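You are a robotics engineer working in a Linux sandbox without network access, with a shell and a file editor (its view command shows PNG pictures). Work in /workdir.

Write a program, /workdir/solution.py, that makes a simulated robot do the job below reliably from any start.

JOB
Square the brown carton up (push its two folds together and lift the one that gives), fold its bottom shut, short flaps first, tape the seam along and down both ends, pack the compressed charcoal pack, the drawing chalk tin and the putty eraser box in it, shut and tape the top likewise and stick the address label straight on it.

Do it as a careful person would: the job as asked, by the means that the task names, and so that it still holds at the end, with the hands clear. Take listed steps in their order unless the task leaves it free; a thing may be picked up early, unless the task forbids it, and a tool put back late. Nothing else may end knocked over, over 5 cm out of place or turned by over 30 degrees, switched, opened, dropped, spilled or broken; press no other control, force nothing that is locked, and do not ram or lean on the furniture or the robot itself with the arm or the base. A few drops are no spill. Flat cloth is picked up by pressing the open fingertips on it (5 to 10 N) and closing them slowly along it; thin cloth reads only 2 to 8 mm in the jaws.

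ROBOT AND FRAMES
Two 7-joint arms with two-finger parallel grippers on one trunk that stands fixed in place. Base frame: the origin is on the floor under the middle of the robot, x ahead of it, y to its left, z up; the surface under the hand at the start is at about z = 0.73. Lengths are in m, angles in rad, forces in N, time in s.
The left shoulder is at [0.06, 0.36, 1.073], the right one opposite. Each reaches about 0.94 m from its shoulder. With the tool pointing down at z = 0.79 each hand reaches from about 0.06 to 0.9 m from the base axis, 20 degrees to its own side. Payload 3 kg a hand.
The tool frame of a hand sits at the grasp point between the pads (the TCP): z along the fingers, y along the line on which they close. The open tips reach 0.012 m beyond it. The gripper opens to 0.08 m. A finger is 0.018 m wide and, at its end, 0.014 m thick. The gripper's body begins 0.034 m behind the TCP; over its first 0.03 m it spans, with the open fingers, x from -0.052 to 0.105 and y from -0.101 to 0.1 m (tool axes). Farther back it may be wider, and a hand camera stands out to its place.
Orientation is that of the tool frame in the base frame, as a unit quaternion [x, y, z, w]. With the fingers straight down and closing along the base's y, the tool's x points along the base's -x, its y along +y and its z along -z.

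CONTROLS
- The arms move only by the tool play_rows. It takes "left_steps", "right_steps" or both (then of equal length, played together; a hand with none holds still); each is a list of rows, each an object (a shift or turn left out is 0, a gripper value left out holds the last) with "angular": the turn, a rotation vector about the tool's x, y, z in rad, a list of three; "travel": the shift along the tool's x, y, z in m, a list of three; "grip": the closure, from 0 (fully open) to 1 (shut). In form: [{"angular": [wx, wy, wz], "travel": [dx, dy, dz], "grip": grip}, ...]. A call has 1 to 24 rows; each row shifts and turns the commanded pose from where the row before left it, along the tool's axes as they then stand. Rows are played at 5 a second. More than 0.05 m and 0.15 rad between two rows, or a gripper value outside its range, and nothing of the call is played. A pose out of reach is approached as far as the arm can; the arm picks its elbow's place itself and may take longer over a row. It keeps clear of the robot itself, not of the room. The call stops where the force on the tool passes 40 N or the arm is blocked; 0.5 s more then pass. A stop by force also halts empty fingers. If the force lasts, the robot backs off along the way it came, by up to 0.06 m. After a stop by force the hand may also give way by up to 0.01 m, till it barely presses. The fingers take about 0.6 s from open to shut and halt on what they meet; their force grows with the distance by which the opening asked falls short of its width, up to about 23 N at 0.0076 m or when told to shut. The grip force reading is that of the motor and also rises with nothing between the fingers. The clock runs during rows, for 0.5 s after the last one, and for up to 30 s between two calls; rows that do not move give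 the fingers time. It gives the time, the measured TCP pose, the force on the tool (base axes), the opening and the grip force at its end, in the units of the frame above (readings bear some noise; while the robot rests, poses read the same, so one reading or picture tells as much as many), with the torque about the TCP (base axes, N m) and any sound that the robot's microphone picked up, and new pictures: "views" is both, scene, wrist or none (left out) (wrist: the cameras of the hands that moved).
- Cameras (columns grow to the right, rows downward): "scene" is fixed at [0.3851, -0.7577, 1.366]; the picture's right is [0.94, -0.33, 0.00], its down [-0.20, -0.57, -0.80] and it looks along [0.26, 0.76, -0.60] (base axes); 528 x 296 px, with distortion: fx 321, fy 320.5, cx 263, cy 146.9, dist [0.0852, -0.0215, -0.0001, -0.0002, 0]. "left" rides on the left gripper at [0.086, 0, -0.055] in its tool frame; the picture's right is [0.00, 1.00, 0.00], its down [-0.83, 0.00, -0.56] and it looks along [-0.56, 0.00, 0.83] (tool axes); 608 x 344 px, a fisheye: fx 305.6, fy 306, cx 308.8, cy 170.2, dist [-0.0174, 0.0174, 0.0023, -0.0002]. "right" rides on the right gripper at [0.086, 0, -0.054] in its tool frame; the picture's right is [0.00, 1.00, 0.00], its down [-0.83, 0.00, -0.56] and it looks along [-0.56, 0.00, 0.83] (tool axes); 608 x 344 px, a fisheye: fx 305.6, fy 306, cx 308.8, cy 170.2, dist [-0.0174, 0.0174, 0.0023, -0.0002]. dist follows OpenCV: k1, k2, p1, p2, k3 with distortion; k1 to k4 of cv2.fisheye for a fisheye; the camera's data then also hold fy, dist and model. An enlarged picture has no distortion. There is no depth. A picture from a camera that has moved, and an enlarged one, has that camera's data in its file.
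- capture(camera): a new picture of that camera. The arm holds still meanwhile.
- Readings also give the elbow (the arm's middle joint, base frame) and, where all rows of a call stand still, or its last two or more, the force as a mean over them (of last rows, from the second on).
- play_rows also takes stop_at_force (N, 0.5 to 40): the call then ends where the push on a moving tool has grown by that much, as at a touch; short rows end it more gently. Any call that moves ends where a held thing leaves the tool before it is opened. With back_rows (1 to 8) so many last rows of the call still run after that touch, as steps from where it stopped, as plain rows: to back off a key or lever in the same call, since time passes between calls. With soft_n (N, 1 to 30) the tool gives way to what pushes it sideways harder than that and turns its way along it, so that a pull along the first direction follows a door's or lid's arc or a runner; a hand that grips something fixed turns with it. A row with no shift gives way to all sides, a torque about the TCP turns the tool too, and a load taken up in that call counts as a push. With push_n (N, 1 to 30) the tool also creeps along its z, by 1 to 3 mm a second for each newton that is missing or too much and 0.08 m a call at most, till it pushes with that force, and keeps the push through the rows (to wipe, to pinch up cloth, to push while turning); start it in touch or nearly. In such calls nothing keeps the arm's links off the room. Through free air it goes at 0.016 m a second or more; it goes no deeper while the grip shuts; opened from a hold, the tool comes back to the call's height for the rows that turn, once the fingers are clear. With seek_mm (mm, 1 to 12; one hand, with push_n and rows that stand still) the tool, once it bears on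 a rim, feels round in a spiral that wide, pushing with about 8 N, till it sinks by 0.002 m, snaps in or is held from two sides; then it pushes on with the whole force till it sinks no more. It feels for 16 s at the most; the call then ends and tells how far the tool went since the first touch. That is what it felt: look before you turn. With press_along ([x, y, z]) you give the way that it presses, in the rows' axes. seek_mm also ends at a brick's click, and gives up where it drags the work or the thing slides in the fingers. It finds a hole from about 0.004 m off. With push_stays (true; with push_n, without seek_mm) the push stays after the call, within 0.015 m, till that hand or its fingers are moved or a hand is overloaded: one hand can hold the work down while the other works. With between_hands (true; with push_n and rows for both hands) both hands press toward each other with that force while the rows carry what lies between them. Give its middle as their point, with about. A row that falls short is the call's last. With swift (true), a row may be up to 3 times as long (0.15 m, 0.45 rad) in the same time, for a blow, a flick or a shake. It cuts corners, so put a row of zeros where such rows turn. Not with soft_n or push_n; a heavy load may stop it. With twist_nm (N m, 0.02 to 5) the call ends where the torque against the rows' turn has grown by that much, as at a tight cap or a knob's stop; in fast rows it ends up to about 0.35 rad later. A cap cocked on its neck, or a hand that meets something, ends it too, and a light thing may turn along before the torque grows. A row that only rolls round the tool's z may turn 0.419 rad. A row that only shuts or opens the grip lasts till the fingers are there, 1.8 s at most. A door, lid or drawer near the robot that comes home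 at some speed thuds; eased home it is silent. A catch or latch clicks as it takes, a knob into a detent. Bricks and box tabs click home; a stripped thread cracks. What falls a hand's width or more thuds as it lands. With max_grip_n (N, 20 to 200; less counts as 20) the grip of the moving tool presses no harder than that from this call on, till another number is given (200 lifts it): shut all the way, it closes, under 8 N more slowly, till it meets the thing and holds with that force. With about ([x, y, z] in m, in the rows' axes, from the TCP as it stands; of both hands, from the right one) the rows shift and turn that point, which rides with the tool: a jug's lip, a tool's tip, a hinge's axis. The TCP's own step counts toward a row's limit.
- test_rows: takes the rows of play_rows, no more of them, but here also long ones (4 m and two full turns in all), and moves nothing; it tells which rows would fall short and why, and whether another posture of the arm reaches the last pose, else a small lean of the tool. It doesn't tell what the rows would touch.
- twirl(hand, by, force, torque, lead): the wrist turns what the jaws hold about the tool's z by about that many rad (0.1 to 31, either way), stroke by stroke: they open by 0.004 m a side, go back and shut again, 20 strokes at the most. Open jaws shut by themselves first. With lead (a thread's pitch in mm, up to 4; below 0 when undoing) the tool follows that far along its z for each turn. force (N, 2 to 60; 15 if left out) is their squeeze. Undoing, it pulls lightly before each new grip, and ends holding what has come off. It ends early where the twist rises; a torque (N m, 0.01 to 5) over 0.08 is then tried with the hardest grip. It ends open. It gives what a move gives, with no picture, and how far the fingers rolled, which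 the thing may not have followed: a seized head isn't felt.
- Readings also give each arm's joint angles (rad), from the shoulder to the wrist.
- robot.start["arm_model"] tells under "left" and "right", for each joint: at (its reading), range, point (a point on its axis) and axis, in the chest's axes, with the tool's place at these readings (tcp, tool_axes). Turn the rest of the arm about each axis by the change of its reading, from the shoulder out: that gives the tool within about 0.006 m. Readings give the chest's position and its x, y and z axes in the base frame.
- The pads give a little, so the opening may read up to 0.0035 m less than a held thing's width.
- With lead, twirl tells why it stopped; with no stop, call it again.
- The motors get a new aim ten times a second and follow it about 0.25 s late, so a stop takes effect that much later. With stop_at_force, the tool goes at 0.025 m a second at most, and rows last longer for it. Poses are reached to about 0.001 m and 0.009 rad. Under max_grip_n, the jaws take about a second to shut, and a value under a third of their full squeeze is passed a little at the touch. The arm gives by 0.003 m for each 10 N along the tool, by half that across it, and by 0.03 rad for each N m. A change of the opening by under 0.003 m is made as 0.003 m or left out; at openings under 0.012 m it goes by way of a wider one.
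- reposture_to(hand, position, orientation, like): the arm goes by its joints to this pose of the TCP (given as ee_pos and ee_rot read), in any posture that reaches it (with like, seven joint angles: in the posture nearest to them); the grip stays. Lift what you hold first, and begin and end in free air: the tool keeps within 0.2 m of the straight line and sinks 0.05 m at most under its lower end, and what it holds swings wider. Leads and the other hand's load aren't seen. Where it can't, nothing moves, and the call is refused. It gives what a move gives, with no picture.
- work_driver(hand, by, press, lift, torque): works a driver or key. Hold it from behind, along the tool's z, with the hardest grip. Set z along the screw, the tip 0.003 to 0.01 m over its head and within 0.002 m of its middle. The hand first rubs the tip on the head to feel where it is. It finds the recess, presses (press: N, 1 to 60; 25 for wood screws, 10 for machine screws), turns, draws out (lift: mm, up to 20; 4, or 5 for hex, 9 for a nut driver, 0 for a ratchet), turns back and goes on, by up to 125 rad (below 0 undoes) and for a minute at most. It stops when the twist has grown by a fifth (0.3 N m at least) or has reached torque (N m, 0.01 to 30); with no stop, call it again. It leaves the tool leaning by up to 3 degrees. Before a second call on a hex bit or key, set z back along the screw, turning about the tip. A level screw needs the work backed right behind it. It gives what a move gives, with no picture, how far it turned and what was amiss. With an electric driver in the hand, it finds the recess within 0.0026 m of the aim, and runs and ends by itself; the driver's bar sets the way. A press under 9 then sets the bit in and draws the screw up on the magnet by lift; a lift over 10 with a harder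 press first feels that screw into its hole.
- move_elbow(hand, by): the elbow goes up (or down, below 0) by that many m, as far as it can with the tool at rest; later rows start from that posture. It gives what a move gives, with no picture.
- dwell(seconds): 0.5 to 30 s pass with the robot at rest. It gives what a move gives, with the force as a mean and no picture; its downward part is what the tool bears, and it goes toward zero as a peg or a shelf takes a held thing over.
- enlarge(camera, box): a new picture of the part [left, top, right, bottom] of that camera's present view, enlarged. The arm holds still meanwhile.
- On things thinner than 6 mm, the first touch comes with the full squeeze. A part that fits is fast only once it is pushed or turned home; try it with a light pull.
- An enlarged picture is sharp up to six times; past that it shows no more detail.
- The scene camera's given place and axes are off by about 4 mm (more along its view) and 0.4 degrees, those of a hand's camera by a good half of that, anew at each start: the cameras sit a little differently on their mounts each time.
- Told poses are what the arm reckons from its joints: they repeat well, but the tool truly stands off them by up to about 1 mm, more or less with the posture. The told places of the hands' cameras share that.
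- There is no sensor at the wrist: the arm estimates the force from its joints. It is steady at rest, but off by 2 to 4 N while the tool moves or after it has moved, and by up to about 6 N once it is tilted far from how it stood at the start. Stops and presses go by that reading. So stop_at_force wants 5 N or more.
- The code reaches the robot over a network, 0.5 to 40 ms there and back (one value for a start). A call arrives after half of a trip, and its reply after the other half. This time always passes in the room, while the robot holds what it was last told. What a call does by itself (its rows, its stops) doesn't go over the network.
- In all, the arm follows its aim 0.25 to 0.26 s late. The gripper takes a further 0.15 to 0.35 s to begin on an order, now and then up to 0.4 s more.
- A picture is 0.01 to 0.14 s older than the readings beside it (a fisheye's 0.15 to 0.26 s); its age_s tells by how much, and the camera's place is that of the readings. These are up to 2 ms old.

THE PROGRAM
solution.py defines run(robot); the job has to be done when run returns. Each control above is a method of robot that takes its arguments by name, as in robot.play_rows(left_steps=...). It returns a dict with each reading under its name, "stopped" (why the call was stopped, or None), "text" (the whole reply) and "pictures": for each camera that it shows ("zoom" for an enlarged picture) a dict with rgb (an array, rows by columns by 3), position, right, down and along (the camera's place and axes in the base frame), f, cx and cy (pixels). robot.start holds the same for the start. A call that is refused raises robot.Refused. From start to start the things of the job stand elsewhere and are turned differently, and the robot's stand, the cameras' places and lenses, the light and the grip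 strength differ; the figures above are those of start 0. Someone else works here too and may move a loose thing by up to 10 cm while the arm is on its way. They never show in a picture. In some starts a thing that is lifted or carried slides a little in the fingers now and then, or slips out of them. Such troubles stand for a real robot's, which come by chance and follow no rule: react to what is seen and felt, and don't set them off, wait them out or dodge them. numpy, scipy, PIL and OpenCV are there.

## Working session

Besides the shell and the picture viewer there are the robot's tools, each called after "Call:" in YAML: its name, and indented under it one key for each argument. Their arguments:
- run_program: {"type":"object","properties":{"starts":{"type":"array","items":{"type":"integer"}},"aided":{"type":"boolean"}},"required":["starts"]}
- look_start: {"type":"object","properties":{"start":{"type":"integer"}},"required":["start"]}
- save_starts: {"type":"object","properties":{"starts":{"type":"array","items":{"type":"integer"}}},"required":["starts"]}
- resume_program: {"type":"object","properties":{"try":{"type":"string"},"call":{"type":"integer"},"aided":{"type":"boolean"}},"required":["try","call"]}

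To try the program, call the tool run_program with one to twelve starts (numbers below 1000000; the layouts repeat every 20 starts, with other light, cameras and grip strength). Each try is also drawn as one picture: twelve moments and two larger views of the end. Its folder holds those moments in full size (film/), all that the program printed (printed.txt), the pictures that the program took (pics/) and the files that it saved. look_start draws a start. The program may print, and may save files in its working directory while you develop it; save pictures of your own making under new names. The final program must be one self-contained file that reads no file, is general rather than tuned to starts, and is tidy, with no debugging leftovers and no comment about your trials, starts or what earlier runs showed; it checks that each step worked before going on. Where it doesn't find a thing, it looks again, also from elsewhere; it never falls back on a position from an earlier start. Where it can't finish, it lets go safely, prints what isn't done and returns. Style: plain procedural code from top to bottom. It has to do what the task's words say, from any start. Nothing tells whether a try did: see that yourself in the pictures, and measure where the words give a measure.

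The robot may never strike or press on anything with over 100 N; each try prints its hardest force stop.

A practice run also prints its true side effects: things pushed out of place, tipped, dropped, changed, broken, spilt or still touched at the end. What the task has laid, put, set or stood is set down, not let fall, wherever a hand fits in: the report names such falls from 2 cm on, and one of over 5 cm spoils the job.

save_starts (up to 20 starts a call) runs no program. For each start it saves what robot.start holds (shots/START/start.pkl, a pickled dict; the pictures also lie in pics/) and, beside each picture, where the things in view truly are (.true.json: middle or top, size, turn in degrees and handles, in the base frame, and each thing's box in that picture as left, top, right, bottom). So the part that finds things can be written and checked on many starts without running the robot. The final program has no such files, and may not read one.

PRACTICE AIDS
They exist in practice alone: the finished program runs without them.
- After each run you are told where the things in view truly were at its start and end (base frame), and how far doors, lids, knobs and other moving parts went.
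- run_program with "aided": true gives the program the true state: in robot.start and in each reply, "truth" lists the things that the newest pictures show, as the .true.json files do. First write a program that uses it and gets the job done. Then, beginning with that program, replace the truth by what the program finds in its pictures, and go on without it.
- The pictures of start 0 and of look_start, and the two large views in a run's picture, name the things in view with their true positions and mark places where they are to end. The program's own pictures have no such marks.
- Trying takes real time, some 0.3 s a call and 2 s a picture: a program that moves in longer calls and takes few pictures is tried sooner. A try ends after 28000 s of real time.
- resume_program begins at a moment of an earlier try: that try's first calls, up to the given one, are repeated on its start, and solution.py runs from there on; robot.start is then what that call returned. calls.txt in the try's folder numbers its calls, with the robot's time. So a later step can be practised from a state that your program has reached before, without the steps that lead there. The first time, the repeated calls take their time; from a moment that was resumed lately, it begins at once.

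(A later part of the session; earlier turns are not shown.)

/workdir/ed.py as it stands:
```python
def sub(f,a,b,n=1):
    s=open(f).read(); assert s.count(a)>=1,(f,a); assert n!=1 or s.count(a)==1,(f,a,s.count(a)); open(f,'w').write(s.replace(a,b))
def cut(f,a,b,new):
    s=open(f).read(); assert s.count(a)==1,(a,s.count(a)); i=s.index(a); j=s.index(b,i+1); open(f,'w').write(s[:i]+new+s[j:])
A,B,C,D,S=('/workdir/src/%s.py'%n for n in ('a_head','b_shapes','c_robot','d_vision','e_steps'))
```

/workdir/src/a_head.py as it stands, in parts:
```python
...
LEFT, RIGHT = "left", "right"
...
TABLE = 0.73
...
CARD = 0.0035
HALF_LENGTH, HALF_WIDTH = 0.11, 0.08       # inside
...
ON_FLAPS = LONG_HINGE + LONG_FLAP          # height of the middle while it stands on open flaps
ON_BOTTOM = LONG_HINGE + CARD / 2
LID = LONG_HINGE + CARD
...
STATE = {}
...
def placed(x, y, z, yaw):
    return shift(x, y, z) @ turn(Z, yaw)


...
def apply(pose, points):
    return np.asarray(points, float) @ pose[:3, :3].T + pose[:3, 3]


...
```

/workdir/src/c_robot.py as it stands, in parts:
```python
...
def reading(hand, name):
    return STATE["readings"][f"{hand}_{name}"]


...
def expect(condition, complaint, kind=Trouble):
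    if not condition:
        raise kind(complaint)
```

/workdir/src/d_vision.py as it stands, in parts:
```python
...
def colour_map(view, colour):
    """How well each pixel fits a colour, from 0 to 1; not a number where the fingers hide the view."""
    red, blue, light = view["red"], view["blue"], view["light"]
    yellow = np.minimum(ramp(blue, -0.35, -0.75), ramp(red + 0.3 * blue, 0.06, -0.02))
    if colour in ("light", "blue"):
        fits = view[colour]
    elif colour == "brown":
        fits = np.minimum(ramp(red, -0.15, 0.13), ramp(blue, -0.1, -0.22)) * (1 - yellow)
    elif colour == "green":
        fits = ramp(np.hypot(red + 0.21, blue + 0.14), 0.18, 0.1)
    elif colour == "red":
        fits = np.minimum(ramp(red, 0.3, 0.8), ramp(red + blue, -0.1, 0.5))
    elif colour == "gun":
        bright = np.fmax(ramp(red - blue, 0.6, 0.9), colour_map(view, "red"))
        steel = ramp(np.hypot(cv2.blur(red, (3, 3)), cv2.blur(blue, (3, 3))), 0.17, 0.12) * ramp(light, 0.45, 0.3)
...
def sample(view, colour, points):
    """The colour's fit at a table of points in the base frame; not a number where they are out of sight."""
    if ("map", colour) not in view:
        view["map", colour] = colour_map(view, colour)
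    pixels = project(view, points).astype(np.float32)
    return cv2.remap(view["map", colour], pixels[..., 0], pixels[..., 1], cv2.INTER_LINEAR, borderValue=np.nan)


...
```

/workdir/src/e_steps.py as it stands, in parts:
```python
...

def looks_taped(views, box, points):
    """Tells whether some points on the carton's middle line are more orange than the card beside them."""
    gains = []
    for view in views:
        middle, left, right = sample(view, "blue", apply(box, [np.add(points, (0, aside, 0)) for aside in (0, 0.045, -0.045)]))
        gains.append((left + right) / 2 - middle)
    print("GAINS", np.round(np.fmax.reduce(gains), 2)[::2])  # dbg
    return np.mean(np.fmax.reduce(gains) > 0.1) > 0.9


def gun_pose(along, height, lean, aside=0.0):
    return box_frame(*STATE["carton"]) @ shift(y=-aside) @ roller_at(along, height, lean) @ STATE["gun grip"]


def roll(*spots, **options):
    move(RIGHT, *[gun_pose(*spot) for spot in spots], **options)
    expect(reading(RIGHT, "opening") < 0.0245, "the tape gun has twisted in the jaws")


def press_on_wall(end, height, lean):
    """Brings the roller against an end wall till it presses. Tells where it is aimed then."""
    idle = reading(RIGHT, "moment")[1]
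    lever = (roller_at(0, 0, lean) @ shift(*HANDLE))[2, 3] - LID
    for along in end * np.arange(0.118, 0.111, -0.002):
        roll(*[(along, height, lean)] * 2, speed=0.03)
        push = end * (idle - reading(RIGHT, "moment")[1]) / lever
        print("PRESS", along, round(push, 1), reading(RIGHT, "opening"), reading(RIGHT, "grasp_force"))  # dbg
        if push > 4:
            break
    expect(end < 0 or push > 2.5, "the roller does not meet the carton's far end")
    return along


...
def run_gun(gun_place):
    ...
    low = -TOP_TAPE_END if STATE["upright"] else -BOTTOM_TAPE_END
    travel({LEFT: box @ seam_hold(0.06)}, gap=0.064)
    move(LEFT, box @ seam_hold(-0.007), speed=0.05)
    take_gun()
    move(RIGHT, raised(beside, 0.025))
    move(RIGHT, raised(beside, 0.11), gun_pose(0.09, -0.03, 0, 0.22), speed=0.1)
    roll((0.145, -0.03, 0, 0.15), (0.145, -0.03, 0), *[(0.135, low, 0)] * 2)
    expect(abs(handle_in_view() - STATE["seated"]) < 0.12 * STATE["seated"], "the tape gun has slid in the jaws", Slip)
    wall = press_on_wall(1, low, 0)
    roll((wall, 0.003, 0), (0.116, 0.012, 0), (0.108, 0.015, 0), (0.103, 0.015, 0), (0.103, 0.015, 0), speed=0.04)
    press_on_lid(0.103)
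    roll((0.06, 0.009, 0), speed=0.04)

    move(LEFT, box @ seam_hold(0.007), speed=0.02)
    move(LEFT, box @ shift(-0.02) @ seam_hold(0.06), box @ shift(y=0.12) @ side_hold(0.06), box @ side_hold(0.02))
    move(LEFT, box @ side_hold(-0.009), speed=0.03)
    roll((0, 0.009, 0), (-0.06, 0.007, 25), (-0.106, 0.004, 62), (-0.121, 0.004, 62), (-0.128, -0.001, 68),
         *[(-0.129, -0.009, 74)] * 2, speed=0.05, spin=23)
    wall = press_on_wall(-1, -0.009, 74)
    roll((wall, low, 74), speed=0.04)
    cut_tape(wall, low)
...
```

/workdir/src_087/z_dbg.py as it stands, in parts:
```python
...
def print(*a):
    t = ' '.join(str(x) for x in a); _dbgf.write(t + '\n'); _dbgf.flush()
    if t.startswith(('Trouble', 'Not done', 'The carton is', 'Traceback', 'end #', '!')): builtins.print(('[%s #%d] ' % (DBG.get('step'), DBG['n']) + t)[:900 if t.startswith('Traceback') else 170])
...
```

View /workdir/v/a.png

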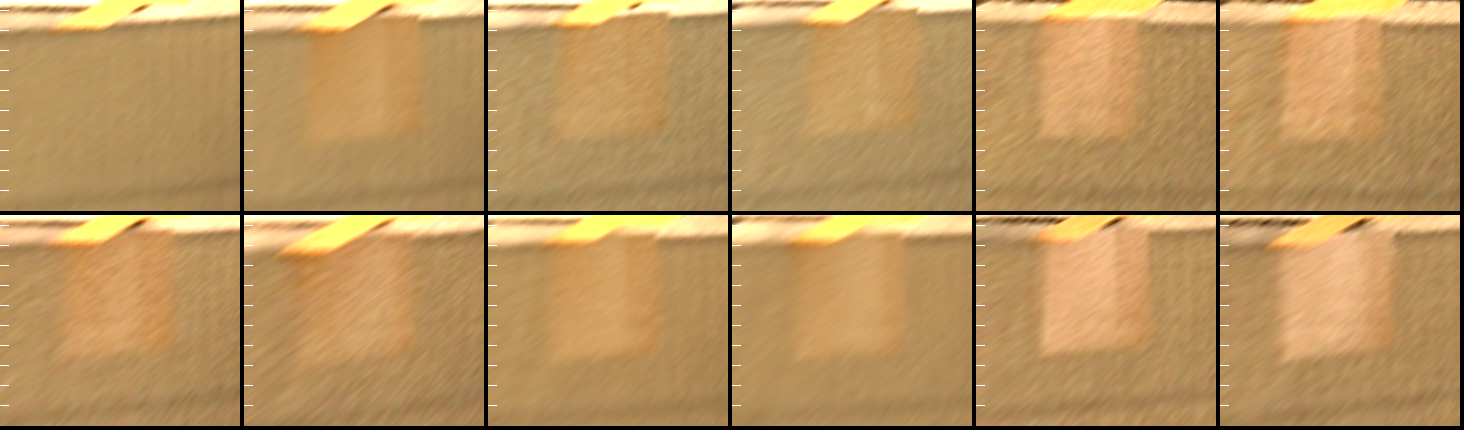

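```bash
cd /workdir && grep -E "PRESS 0" runs/103_start75/dbg.txt | cut -c1-40 | tr '\n' ';'; echo; grep -E " (roll|press_on_wall)" runs/103_start75/log.txt | awk '$1<160 || ($1>320 && $1<342)' | sed 's/E\[[^]]*\]//; s/| [^|]* c\[/c[/; s/ play / /; s/, /,/g; s/roll:[0-9]*<//' | cut -c1-190
```

```text
PRESS 0.118 4.1 0.022 22.1;PRESS 0.118 4.1 0.022 22.1;PRESS 0.118 3.8 0.022 22.0;PRESS 0.11599999999999999 4.7 0.0224 22.;PRESS 0.118 3.3 0.022 21.7;PRESS 0.11599999999999999 3.6 0.0224 21.;PRESS 0.11399999999999999 4.1 0.0224 22.;
140 t257 run_gun:1215 | R[0.7921,-0.2233,1.028] F[-2.1,0.0,-3.5] o0.0220  c[0.62,-0.307,0.856] y0 t90 | 
142 t258 press_on_wall:1175 | R[0.7762,-0.2235,1.0281] F[2.9,-2.5,-3.4] o0.0220  c[0.62,-0.307,0.856] y0 t90 | 
143 t261 run_gun:1218 | R[0.7602,-0.2226,1.0962] F[0.0,-2.8,-1.3] o0.0220  c[0.62,-0.307,0.856] y0 t90 | 
144 t262 press_on_lid:1188 | R[0.7602,-0.2225,1.0943] F[0.1,-1.9,2.9] o0.0220  c[0.62,-0.307,0.856] y0 t90 | 
145 t263 press_on_lid:1188 | R[0.7602,-0.2224,1.094] F[0.5,-2.0,5.7] o0.0220  c[0.62,-0.307,0.856] y0 t90 | heard: rip
146 t265 run_gun:1220 | R[0.7174,-0.2218,1.0942] F[0.2,1.1,4.5] o0.0220  c[0.62,-0.307,0.856] y0 t90 | heard: rip
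150 t277 run_gun:1225 | R[0.4823,-0.2197,1.0755] F[-0.2,-1.0,8.3] o0.0228  c[0.62,-0.308,0.856] y0 t90 | heard: rip,rip,rip,rip
151 t282 run_gun:1225 | R[0.3314,-0.2188,0.9789] F[-0.7,-0.4,-0.7] o0.0220  c[0.62,-0.308,0.856] y0 t90 | heard: rip,rip
152 t283 press_on_wall:1175 | R[0.3404,-0.2183,0.9786] F[-10.7,-1.4,-0.4] o0.0220  c[0.622,-0.308,0.856] y0 t90 | heard: rip
153 t284 run_gun:1228 | R[0.3411,-0.2181,0.9333] F[-5.5,-2.2,0.5] o0.0220  c[0.622,-0.307,0.856] y0 t90 | heard: rip
154 t287 cut_tape:1199 | R[0.3952,-0.2194,1.0005] F[-2.5,0.3,-2.4] o0.0224  c[0.622,-0.307,0.856] y0 t90 | 
155 t288 cut_tape:1199 | R[0.408,-0.22,1.0083] F[-4.4,0.3,-2.0] o0.0224  c[0.622,-0.307,0.856] y0 t90 | 
156 t289 cut_tape:1199 | R[0.4192,-0.2195,1.0151] F[-3.7,-1.5,-3.1] o0.0224  c[0.622,-0.307,0.856] y0 t90 | 
157 t290 cut_tape:1199 | R[0.4305,-0.2194,1.0201] F[-4.1,-0.3,-4.2] o0.0224  c[0.622,-0.307,0.856] y0 t90 | heard: snap
158 t292 cut_tape:1202 | R[0.3925,-0.2197,1.137] F[-1.5,-1.7,-4.3] o0.0224  c[0.622,-0.307,0.856] y0 t90 | 
321 t589 press_on_wall:1175 | R[0.7797,-0.2214,1.0274] F[3.9,-0.5,-0.6] o0.0220  | bbf=90 fbf=90 lbf=90 lw=88 | 
322 t590 press_on_wall:1175 | R[0.7781,-0.2212,1.0281] F[4.2,-2.4,-1.9] o0.0224  | bbf=90 fbf=90 lbf=90 lw=88 | 
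323 t591 press_on_wall:1175 | R[0.7756,-0.2214,1.0284] F[3.4,-0.5,-0.5] o0.0224  | bbf=90 fbf=90 lbf=90 lw=88 | 
324 t594 run_gun:1218 | R[0.7639,-0.2206,1.0958] F[-0.2,-2.7,-2.0] o0.0220  | bbf=90 fbf=90 lbf=90 lw=88 | heard: rip
325 t595 press_on_lid:1188 | R[0.7638,-0.2206,1.0939] F[0.5,-1.2,0.8] o0.0220  | bbf=90 fbf=90 lbf=90 lw=88 | heard: rip
326 t596 press_on_lid:1188 | R[0.7638,-0.2204,1.0937] F[1.0,-1.1,4.4] o0.0220  | bbf=90 fbf=90 lbf=90 lw=88 | 
327 t598 run_gun:1220 | R[0.7203,-0.2212,1.0936] F[-0.2,0.5,5.6] o0.0220  | bbf=90 fbf=90 lbf=90 lw=88 | heard: rip
331 t610 run_gun:1225 | R[0.4858,-0.2253,1.0738] F[0.8,-3.3,6.3] o0.0232  | bbf=90 fbf=90 lbf=90 lw=88 | heard: rip,rip,rip
332 t614 run_gun:1225 | R[0.3342,-0.2285,0.977] F[-2.0,-1.7,-0.8] o0.0220  | bbf=90 fbf=90 ftf=2 lbf=90 lw=88 | heard: rip,rip
333 t616 press_on_wall:1175 | R[0.3443,-0.2276,0.9769] F[-8.4,-1.7,-1.9] o0.0220  | bbf=90 fbf=90 lbf=90 lw=88 | heard: rip
334 t616 press_on_wall:1175 | R[0.3456,-0.2278,0.977] F[-9.7,-0.9,-0.5] o0.0220  | bbf=90 fbf=90 lbf=90 lw=88 | 
335 t618 run_gun:1228 | R[0.3465,-0.2282,0.9318] F[-7.7,-2.7,-0.8] o0.0220  | bbf=90 fbf=90 lbf=90 lw=88 | heard: rip
336 t621 cut_tape:1199 | R[0.4006,-0.2272,0.9993] F[-1.9,-0.2,-2.7] o0.0224  | bbf=90 fbf=90 lbf=90 lw=88 | 
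337 t622 cut_tape:1199 | R[0.4139,-0.2265,1.0076] F[-2.6,-1.2,-3.6] o0.0224  | bbf=90 fbf=90 lbf=90 lw=88 | 
338 t622 cut_tape:1199 | R[0.4252,-0.2263,1.0132] F[-4.4,-1.9,-2.5] o0.0224  | bbf=90 fbf=90 lbf=90 lw=88 | 
339 t623 cut_tape:1199 | R[0.4363,-0.2261,1.0189] F[-4.5,-1.6,-2.2] o0.0224  | bbf=90 fbf=90 lbf=90 lw=88 | heard: snap
340 t626 cut_tape:1202 | R[0.3967,-0.2268,1.1358] F[-0.6,-0.7,-4.2] o0.0224  | bbf=90 fbf=90 lbf=90 lw=88 | 
```

```bash
cd /workdir && python3 - <<'E'
from ed import *
sub(D,'''    if colour in ("light", "blue"):
        fits = view[colour]
''','''    if colour == "light":
        fits = light
    elif colour == "tape":     # more orange than card from above, and glossier from the side
        fits = cv2.blur(red - blue + light, (5, 5))
''')
cut(S,"def looks_taped(","def gun_pose(",'''def looks_taped(views, box, points):
    """Tells whether some points on the carton's middle line look more like tape than the card beside them."""
    gains = []
    for view in views:
        middle, left, right = sample(view, "tape", apply(box, [np.add(points, (0, aside, 0)) for aside in (0, 0.05, -0.05)]))
        gains.append(middle - (left + right) / 2)
    print("GAINS", np.round(np.fmax.reduce(gains), 2)[::2])  # dbg
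    return np.mean(np.fmax.reduce(gains) > 0.07) > 0.85


''')
sub(S,"        if push > 4:","        if push > 5:")
sub(S,'''    wall = press_on_wall(1, low, 0)
    roll((wall, 0.003, 0), (0.116, 0.012, 0), (0.108, 0.015, 0), (0.103, 0.015, 0), (0.103, 0.015, 0), speed=0.04)
''','''    wall = press_on_wall(1, low, 0)
    STATE["heard"] = ""
    roll((wall, 0.003, 0), (0.116, 0.012, 0), (0.108, 0.015, 0), (0.103, 0.015, 0), (0.103, 0.015, 0), speed=0.04)
    expect("rip" in STATE["heard"], "the tape did not take on the carton's far end")
''')
sub(S,'''        push = end * (idle - reading(RIGHT, "moment")[1]) / lever
        print("PRESS", along, round(push, 1), reading(RIGHT, "opening"), reading(RIGHT, "grasp_force"))  # dbg
        if push > 5:
            break
    expect(end < 0 or push > 2.5, "the roller does not meet the carton's far end")
''','''        print("PRESS", round(along, 3), round(end * (idle - reading(RIGHT, "moment")[1]) / lever, 1), reading(RIGHT, "opening"), reading(RIGHT, "grasp_force"))  # dbg
        if end * (idle - reading(RIGHT, "moment")[1]) / lever > 5:
            break
''')
sub(S,'"""Brings the roller against an end wall till it presses. Tells where it is aimed then."""','"""Brings the roller against an end wall till it presses, or as hard as the jaws can. Tells where it is aimed then."""')
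E
cat > t28.py <<'E'
exec(open('dv.py').read())
import re
def gains(views, box, points):
    g=[]
    for view in views:
        middle, left, right = sample(view, "tape", apply(box, [np.add(points, (0, aside, 0)) for aside in (0, 0.05, -0.05)]))
        g.append(middle - (left + right) / 2)
    g=np.fmax.reduce(g); return '%.2f(%.2f %.2f)'%(np.mean(g>0.07),np.nanmin(g),np.nanmax(g))
seam = [(along, 0, LID) for along in np.arange(-0.1, 0.101, 0.01)]
near, far = ([(end * (HALF_LENGTH + CARD), 0, LID - down) for down in np.arange(0.012, 0.036, 0.003)] for end in (-1, 1))
for r in sys.argv[1:]:
    d=glob.glob(f'runs/{r}*')[0]
    txt=open(d+'/dbg.txt').read().split('\n'); L=open(d+'/log.txt').read().split('\n')
    ns=[int(l.split()[0]) for l in L if ' capt ' in l]
    last=None; k=0; out={}
    for l in txt:
        m=re.match(r'  fit (\d+) brown (stan|upri) q\S+ \((\S+) (\S+) (\S+)\)',l)
        if m: last=m; k=0
        if l.startswith(('GAINS','SHARES')): k+=1; out[last[1]]=(last,k)
    o=list(out.values()); o=o[:2]+o[2:][-2:]
    for m,k in o:
        box=placed(float(m[3]),float(m[4]),TABLE+(ON_FLAPS if m[2]=='stan' else ON_BOTTOM),float(m[5])); n=int(m[1])
        vs=[view(r,n),view(r,n+1)]
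        print(r,n,m[2],'seam',gains(vs,box,seam),'near',gains(vs,box,near),'far',gains([view(r,min(x for x in ns if x>n+1))],box,far) if k==3 else '')
E
python3 t28.py 103_start75 103_start36 103_start101 103_start72 099_start75 099_start1030 099_start1008 2>&1 | cut -c4-; ./lg 103_start104 258 298 'play|repo' | cut -c1-95 | sed -n '1,8p;16,40p'; grep -E "gun|red" runs/103_start104/dbg.txt | awk '$2>266 && $2<300' | sort -k2,2n -k4,4r | awk '{if($2!=p)print; p=$2}' | cut -c1-100
```

```text
_start75 123 stan seam 1.00(0.55 1.52) near 0.12(0.03 0.07) far 
_start75 170 stan seam 1.00(0.53 0.68) near 1.00(0.40 0.62) far 0.00(-0.04 0.02)
_start75 300 stan seam 1.00(0.52 0.66) near 1.00(0.39 0.63) far 1.00(0.18 0.21)
_start75 352 stan seam 1.00(0.52 0.67) near 1.00(0.40 0.60) far 1.00(0.18 0.21)
_start36 124 stan seam 1.00(0.58 1.36) near 0.00(0.02 0.04) far 
_start36 153 stan seam 1.00(0.60 1.31) near 0.00(0.03 0.06) far 
_start36 337 stan seam 1.00(0.48 0.58) near 1.00(0.37 0.57) far 1.00(0.15 0.20)
_start36 393 stan seam 1.00(0.48 0.60) near 1.00(0.40 0.62) far 1.00(0.16 0.19)
_start101 127 stan seam 1.00(0.63 1.23) near 0.00(0.01 0.04) far 
_start101 158 stan seam 1.00(0.64 1.18) near 0.00(0.01 0.03) far 
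_start101 360 stan seam 1.00(0.52 0.56) near 1.00(0.36 0.55) far 1.00(0.15 0.18)
_start101 413 stan seam 1.00(0.52 0.57) near 1.00(0.38 0.53) far 1.00(0.13 0.16)
_start72 130 stan seam 1.00(0.58 1.30) near 0.00(0.04 0.06) far 
_start72 181 stan seam 1.00(0.53 0.59) near 1.00(0.39 0.51) far 1.00(0.16 0.19)
_start72 312 stan seam 1.00(0.52 0.59) near 1.00(0.39 0.50) far 1.00(0.15 0.18)
_start72 366 stan seam 1.00(0.52 0.59) near 1.00(0.40 0.52) far 1.00(0.14 0.15)
_start75 123 stan seam 1.00(0.55 1.33) near 0.12(0.03 0.08) far 
_start75 171 stan seam 1.00(0.53 0.67) near 1.00(0.08 0.57) far 
_start75 542 upri seam 1.00(0.59 1.61) near 0.38(0.04 0.15) far 
_start75 592 upri seam 1.00(0.51 0.60) near 1.00(0.34 0.46) far 
_start1030 127 stan seam 1.00(0.66 1.10) near 0.00(0.03 0.06) far 
_start1030 172 stan seam 1.00(0.43 0.53) near 1.00(0.37 0.56) far 
_start1030 344 upri seam 1.00(0.63 1.48) near 0.25(0.04 0.11) far 
_start1030 391 upri seam 1.00(0.45 0.52) near 1.00(0.31 0.49) far 
_start1008 124 stan seam 1.00(0.58 1.46) near 0.00(0.02 0.04) far 
_start1008 176 stan seam 1.00(0.52 0.64) near 1.00(0.37 0.56) far 
_start1008 340 upri seam 1.00(0.55 1.52) near 0.50(0.04 0.18) far 
_start1008 389 upri seam 1.00(0.50 0.60) near 1.00(0.34 0.42) far 
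259 t468 take_gun:854| R[0.5295,-0.6809,0.8125] F[-0.2,0.3,0.1] o0.0560 | bbf=90 fbf=90 ftf=2 l
260 t471 take_gun:855| R[0.5302,-0.6808,0.7579] F[-0.5,-0.4,0.9] o0.0560 | bbf=90 fbf=90 ftf=2 
261 t472 set_jaws:415| R[0.5297,-0.6807,0.758] F[-0.4,-0.2,0.1] o0.0220 | bbf=90 fbf=90 ftf=2 l
263 t473 take_gun:858| R[0.5297,-0.6809,0.7826] F[0.2,0.0,-4.5] o0.0220 | bbf=90 fbf=90 ftf=2 l
264 t475 run_gun:1213| R[0.6301,-0.4635,0.7811] F[-0.1,0.3,-3.6] o0.0220 | bbf=90 fbf=90 ftf=2 
265 t477 run_gun:1214| R[0.6302,-0.4627,0.8636] F[-0.6,1.4,0.3] o0.0000 | bbf=90 fbf=90 ftf=2 l
266 t478 set_jaws:415| R[0.6302,-0.4627,0.8635] F[-0.7,1.4,0.3] o0.0000 | bbf=90 fbf=90 ftf=2 l
267 t479 let_go:1509| L[0.5591,-0.1713,0.9607] F[0.8,-0.7,-0.6] o0.0641 R[0.6299,-0.4629,0.9031
278 t496 repo straighten:469| L[0.4803,0.1597,1.1] F[-0.1,0.5,-0.7] o0.0641 | bbf=90 fbf=90 ftf
279 t498 travel:486| L[0.4803,0.16,1.1] F[-0.1,0.7,-0.8] o0.0641 | bbf=90 fbf=90 ftf=2 lbf=90 l
280 t501 travel:486| R[0.5264,-0.4999,1.0561] F[-0.2,-0.1,-1.1] o0.0000 | bbf=90 fbf=90 ftf=2 l
282 t505 travel:486| R[0.5881,-0.5758,1.0749] F[-0.9,1.1,-2.0] o0.0000 | bbf=90 fbf=90 lbf=90 l
284 t515 travel:486| R[0.6894,-0.4985,0.8884] F[-0.2,0.7,0.8] o0.0800 | bbf=90 fbf=90 ftf=2 lbf
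285 t518 turn_gun_over:1118| R[0.6904,-0.4988,0.8288] F[-1.4,0.2,0.5] o0.0800 | fbf=90 ftf=2 lb
286 t519 set_jaws:415| R[0.6905,-0.4988,0.8288] F[-1.7,0.2,0.4] o0.0499 | fbf=90 ftf=2 lbf=90 l
287 t522 turn_gun_over:1125| R[0.6902,-0.5766,0.8593] F[0.3,0.9,-4.2] o0.0499 | bbf=90 fbf=90 f
288 t527 travel:486| R[0.5671,-0.5824,0.8317] F[0.2,1.1,-3.7] o0.0499 | bbf=90 fbf=90 ftf=2 lbf
289 t528 turn_gun_over:1127| R[0.5674,-0.5832,0.8158] F[0.2,-0.6,4.7] o0.0499 | bbf=90 fbf=90 f
290 t530 set_jaws:415| R[0.5676,-0.5832,0.8155] F[-1.0,0.0,-0.4] o0.0800 | bbf=90 fbf=90 ftf=2 
291 t532 turn_gun_over:1130| R[0.5119,-0.5925,0.8561] F[3.0,0.8,-0.9] o0.0800 | bbf=90 fbf=90 f
292 t534 straighten:466| R[0.5114,-0.5914,1.0608] F[0.6,0.6,-2.4] o0.0800 | bbf=90 fbf=90 lbf=9
293 t538 repo straighten:469| R[0.5117,-0.5912,1.0614] F[0.6,0.9,0.6] o0.0800 | bbf=90 fbf=90 l
294 t542 travel:486| R[0.4961,-0.6154,1.0572] F[0.8,0.1,-1.5] o0.0800 | bbf=90 fbf=90 lbf=90 lw
296 t545 travel:486| R[0.6027,-0.5821,0.8264] F[-0.2,-0.1,-0.8] o0.0499 | bbf=90 fbf=90 ftf=2 l
297 t547 slide_gun:1104| R[0.6038,-0.5853,0.7968] F[-5.2,2.0,14.1] o0.0496 | bbf=90 fbf=90 ftf=
298 t550 slide_gun:1105| R[0.6078,-0.5821,0.7969] F[-0.5,0.5,0.7] o0.0499 | bbf=90 fbf=90 ftf=2
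  fit 281 red gun_ q0.19 (0.635 -0.485 5.7) err -52.7 6.7 -0.3 
  fit 283 red gun_ q0.06 (0.637 -0.455 5.3) err -50.0 36.4 -0.7 
  fit 295 red gun_ q0.98 (0.594 -0.584 100.7) err 0.2 2.7 -0.3 
```

```bash
cd /workdir && ls && wc -l src/*
```

```text
cam.py
dv.py
e1.py
e_label.py
ed.py
fl.sh
kin.py
lg
lib0.py
mk.py
mkx.py
p.py
pics
pr.sh
runs
shots
solution.py
src
src_075
src_087
start0
t1.py
t10.py
t11.py
t12.py
t13.py
t14.py
t15.py
t16.py
t17.py
t18.py
t19.py
t2.py
t20.py
t21.py
t22.py
t23.py
t24.py
t25.py
t26.py
t27.py
t28.py
t3.py
t4.py
t5.py
t6.py
t7.py
t8.py
t9.py
tile.py
v
x.py
  239 src/a_head.py
   92 src/b_shapes.py
  169 src/c_robot.py
  283 src/d_vision.py
  790 src/e_steps.py
   78 src/z_dbg.py
 1651 total
```

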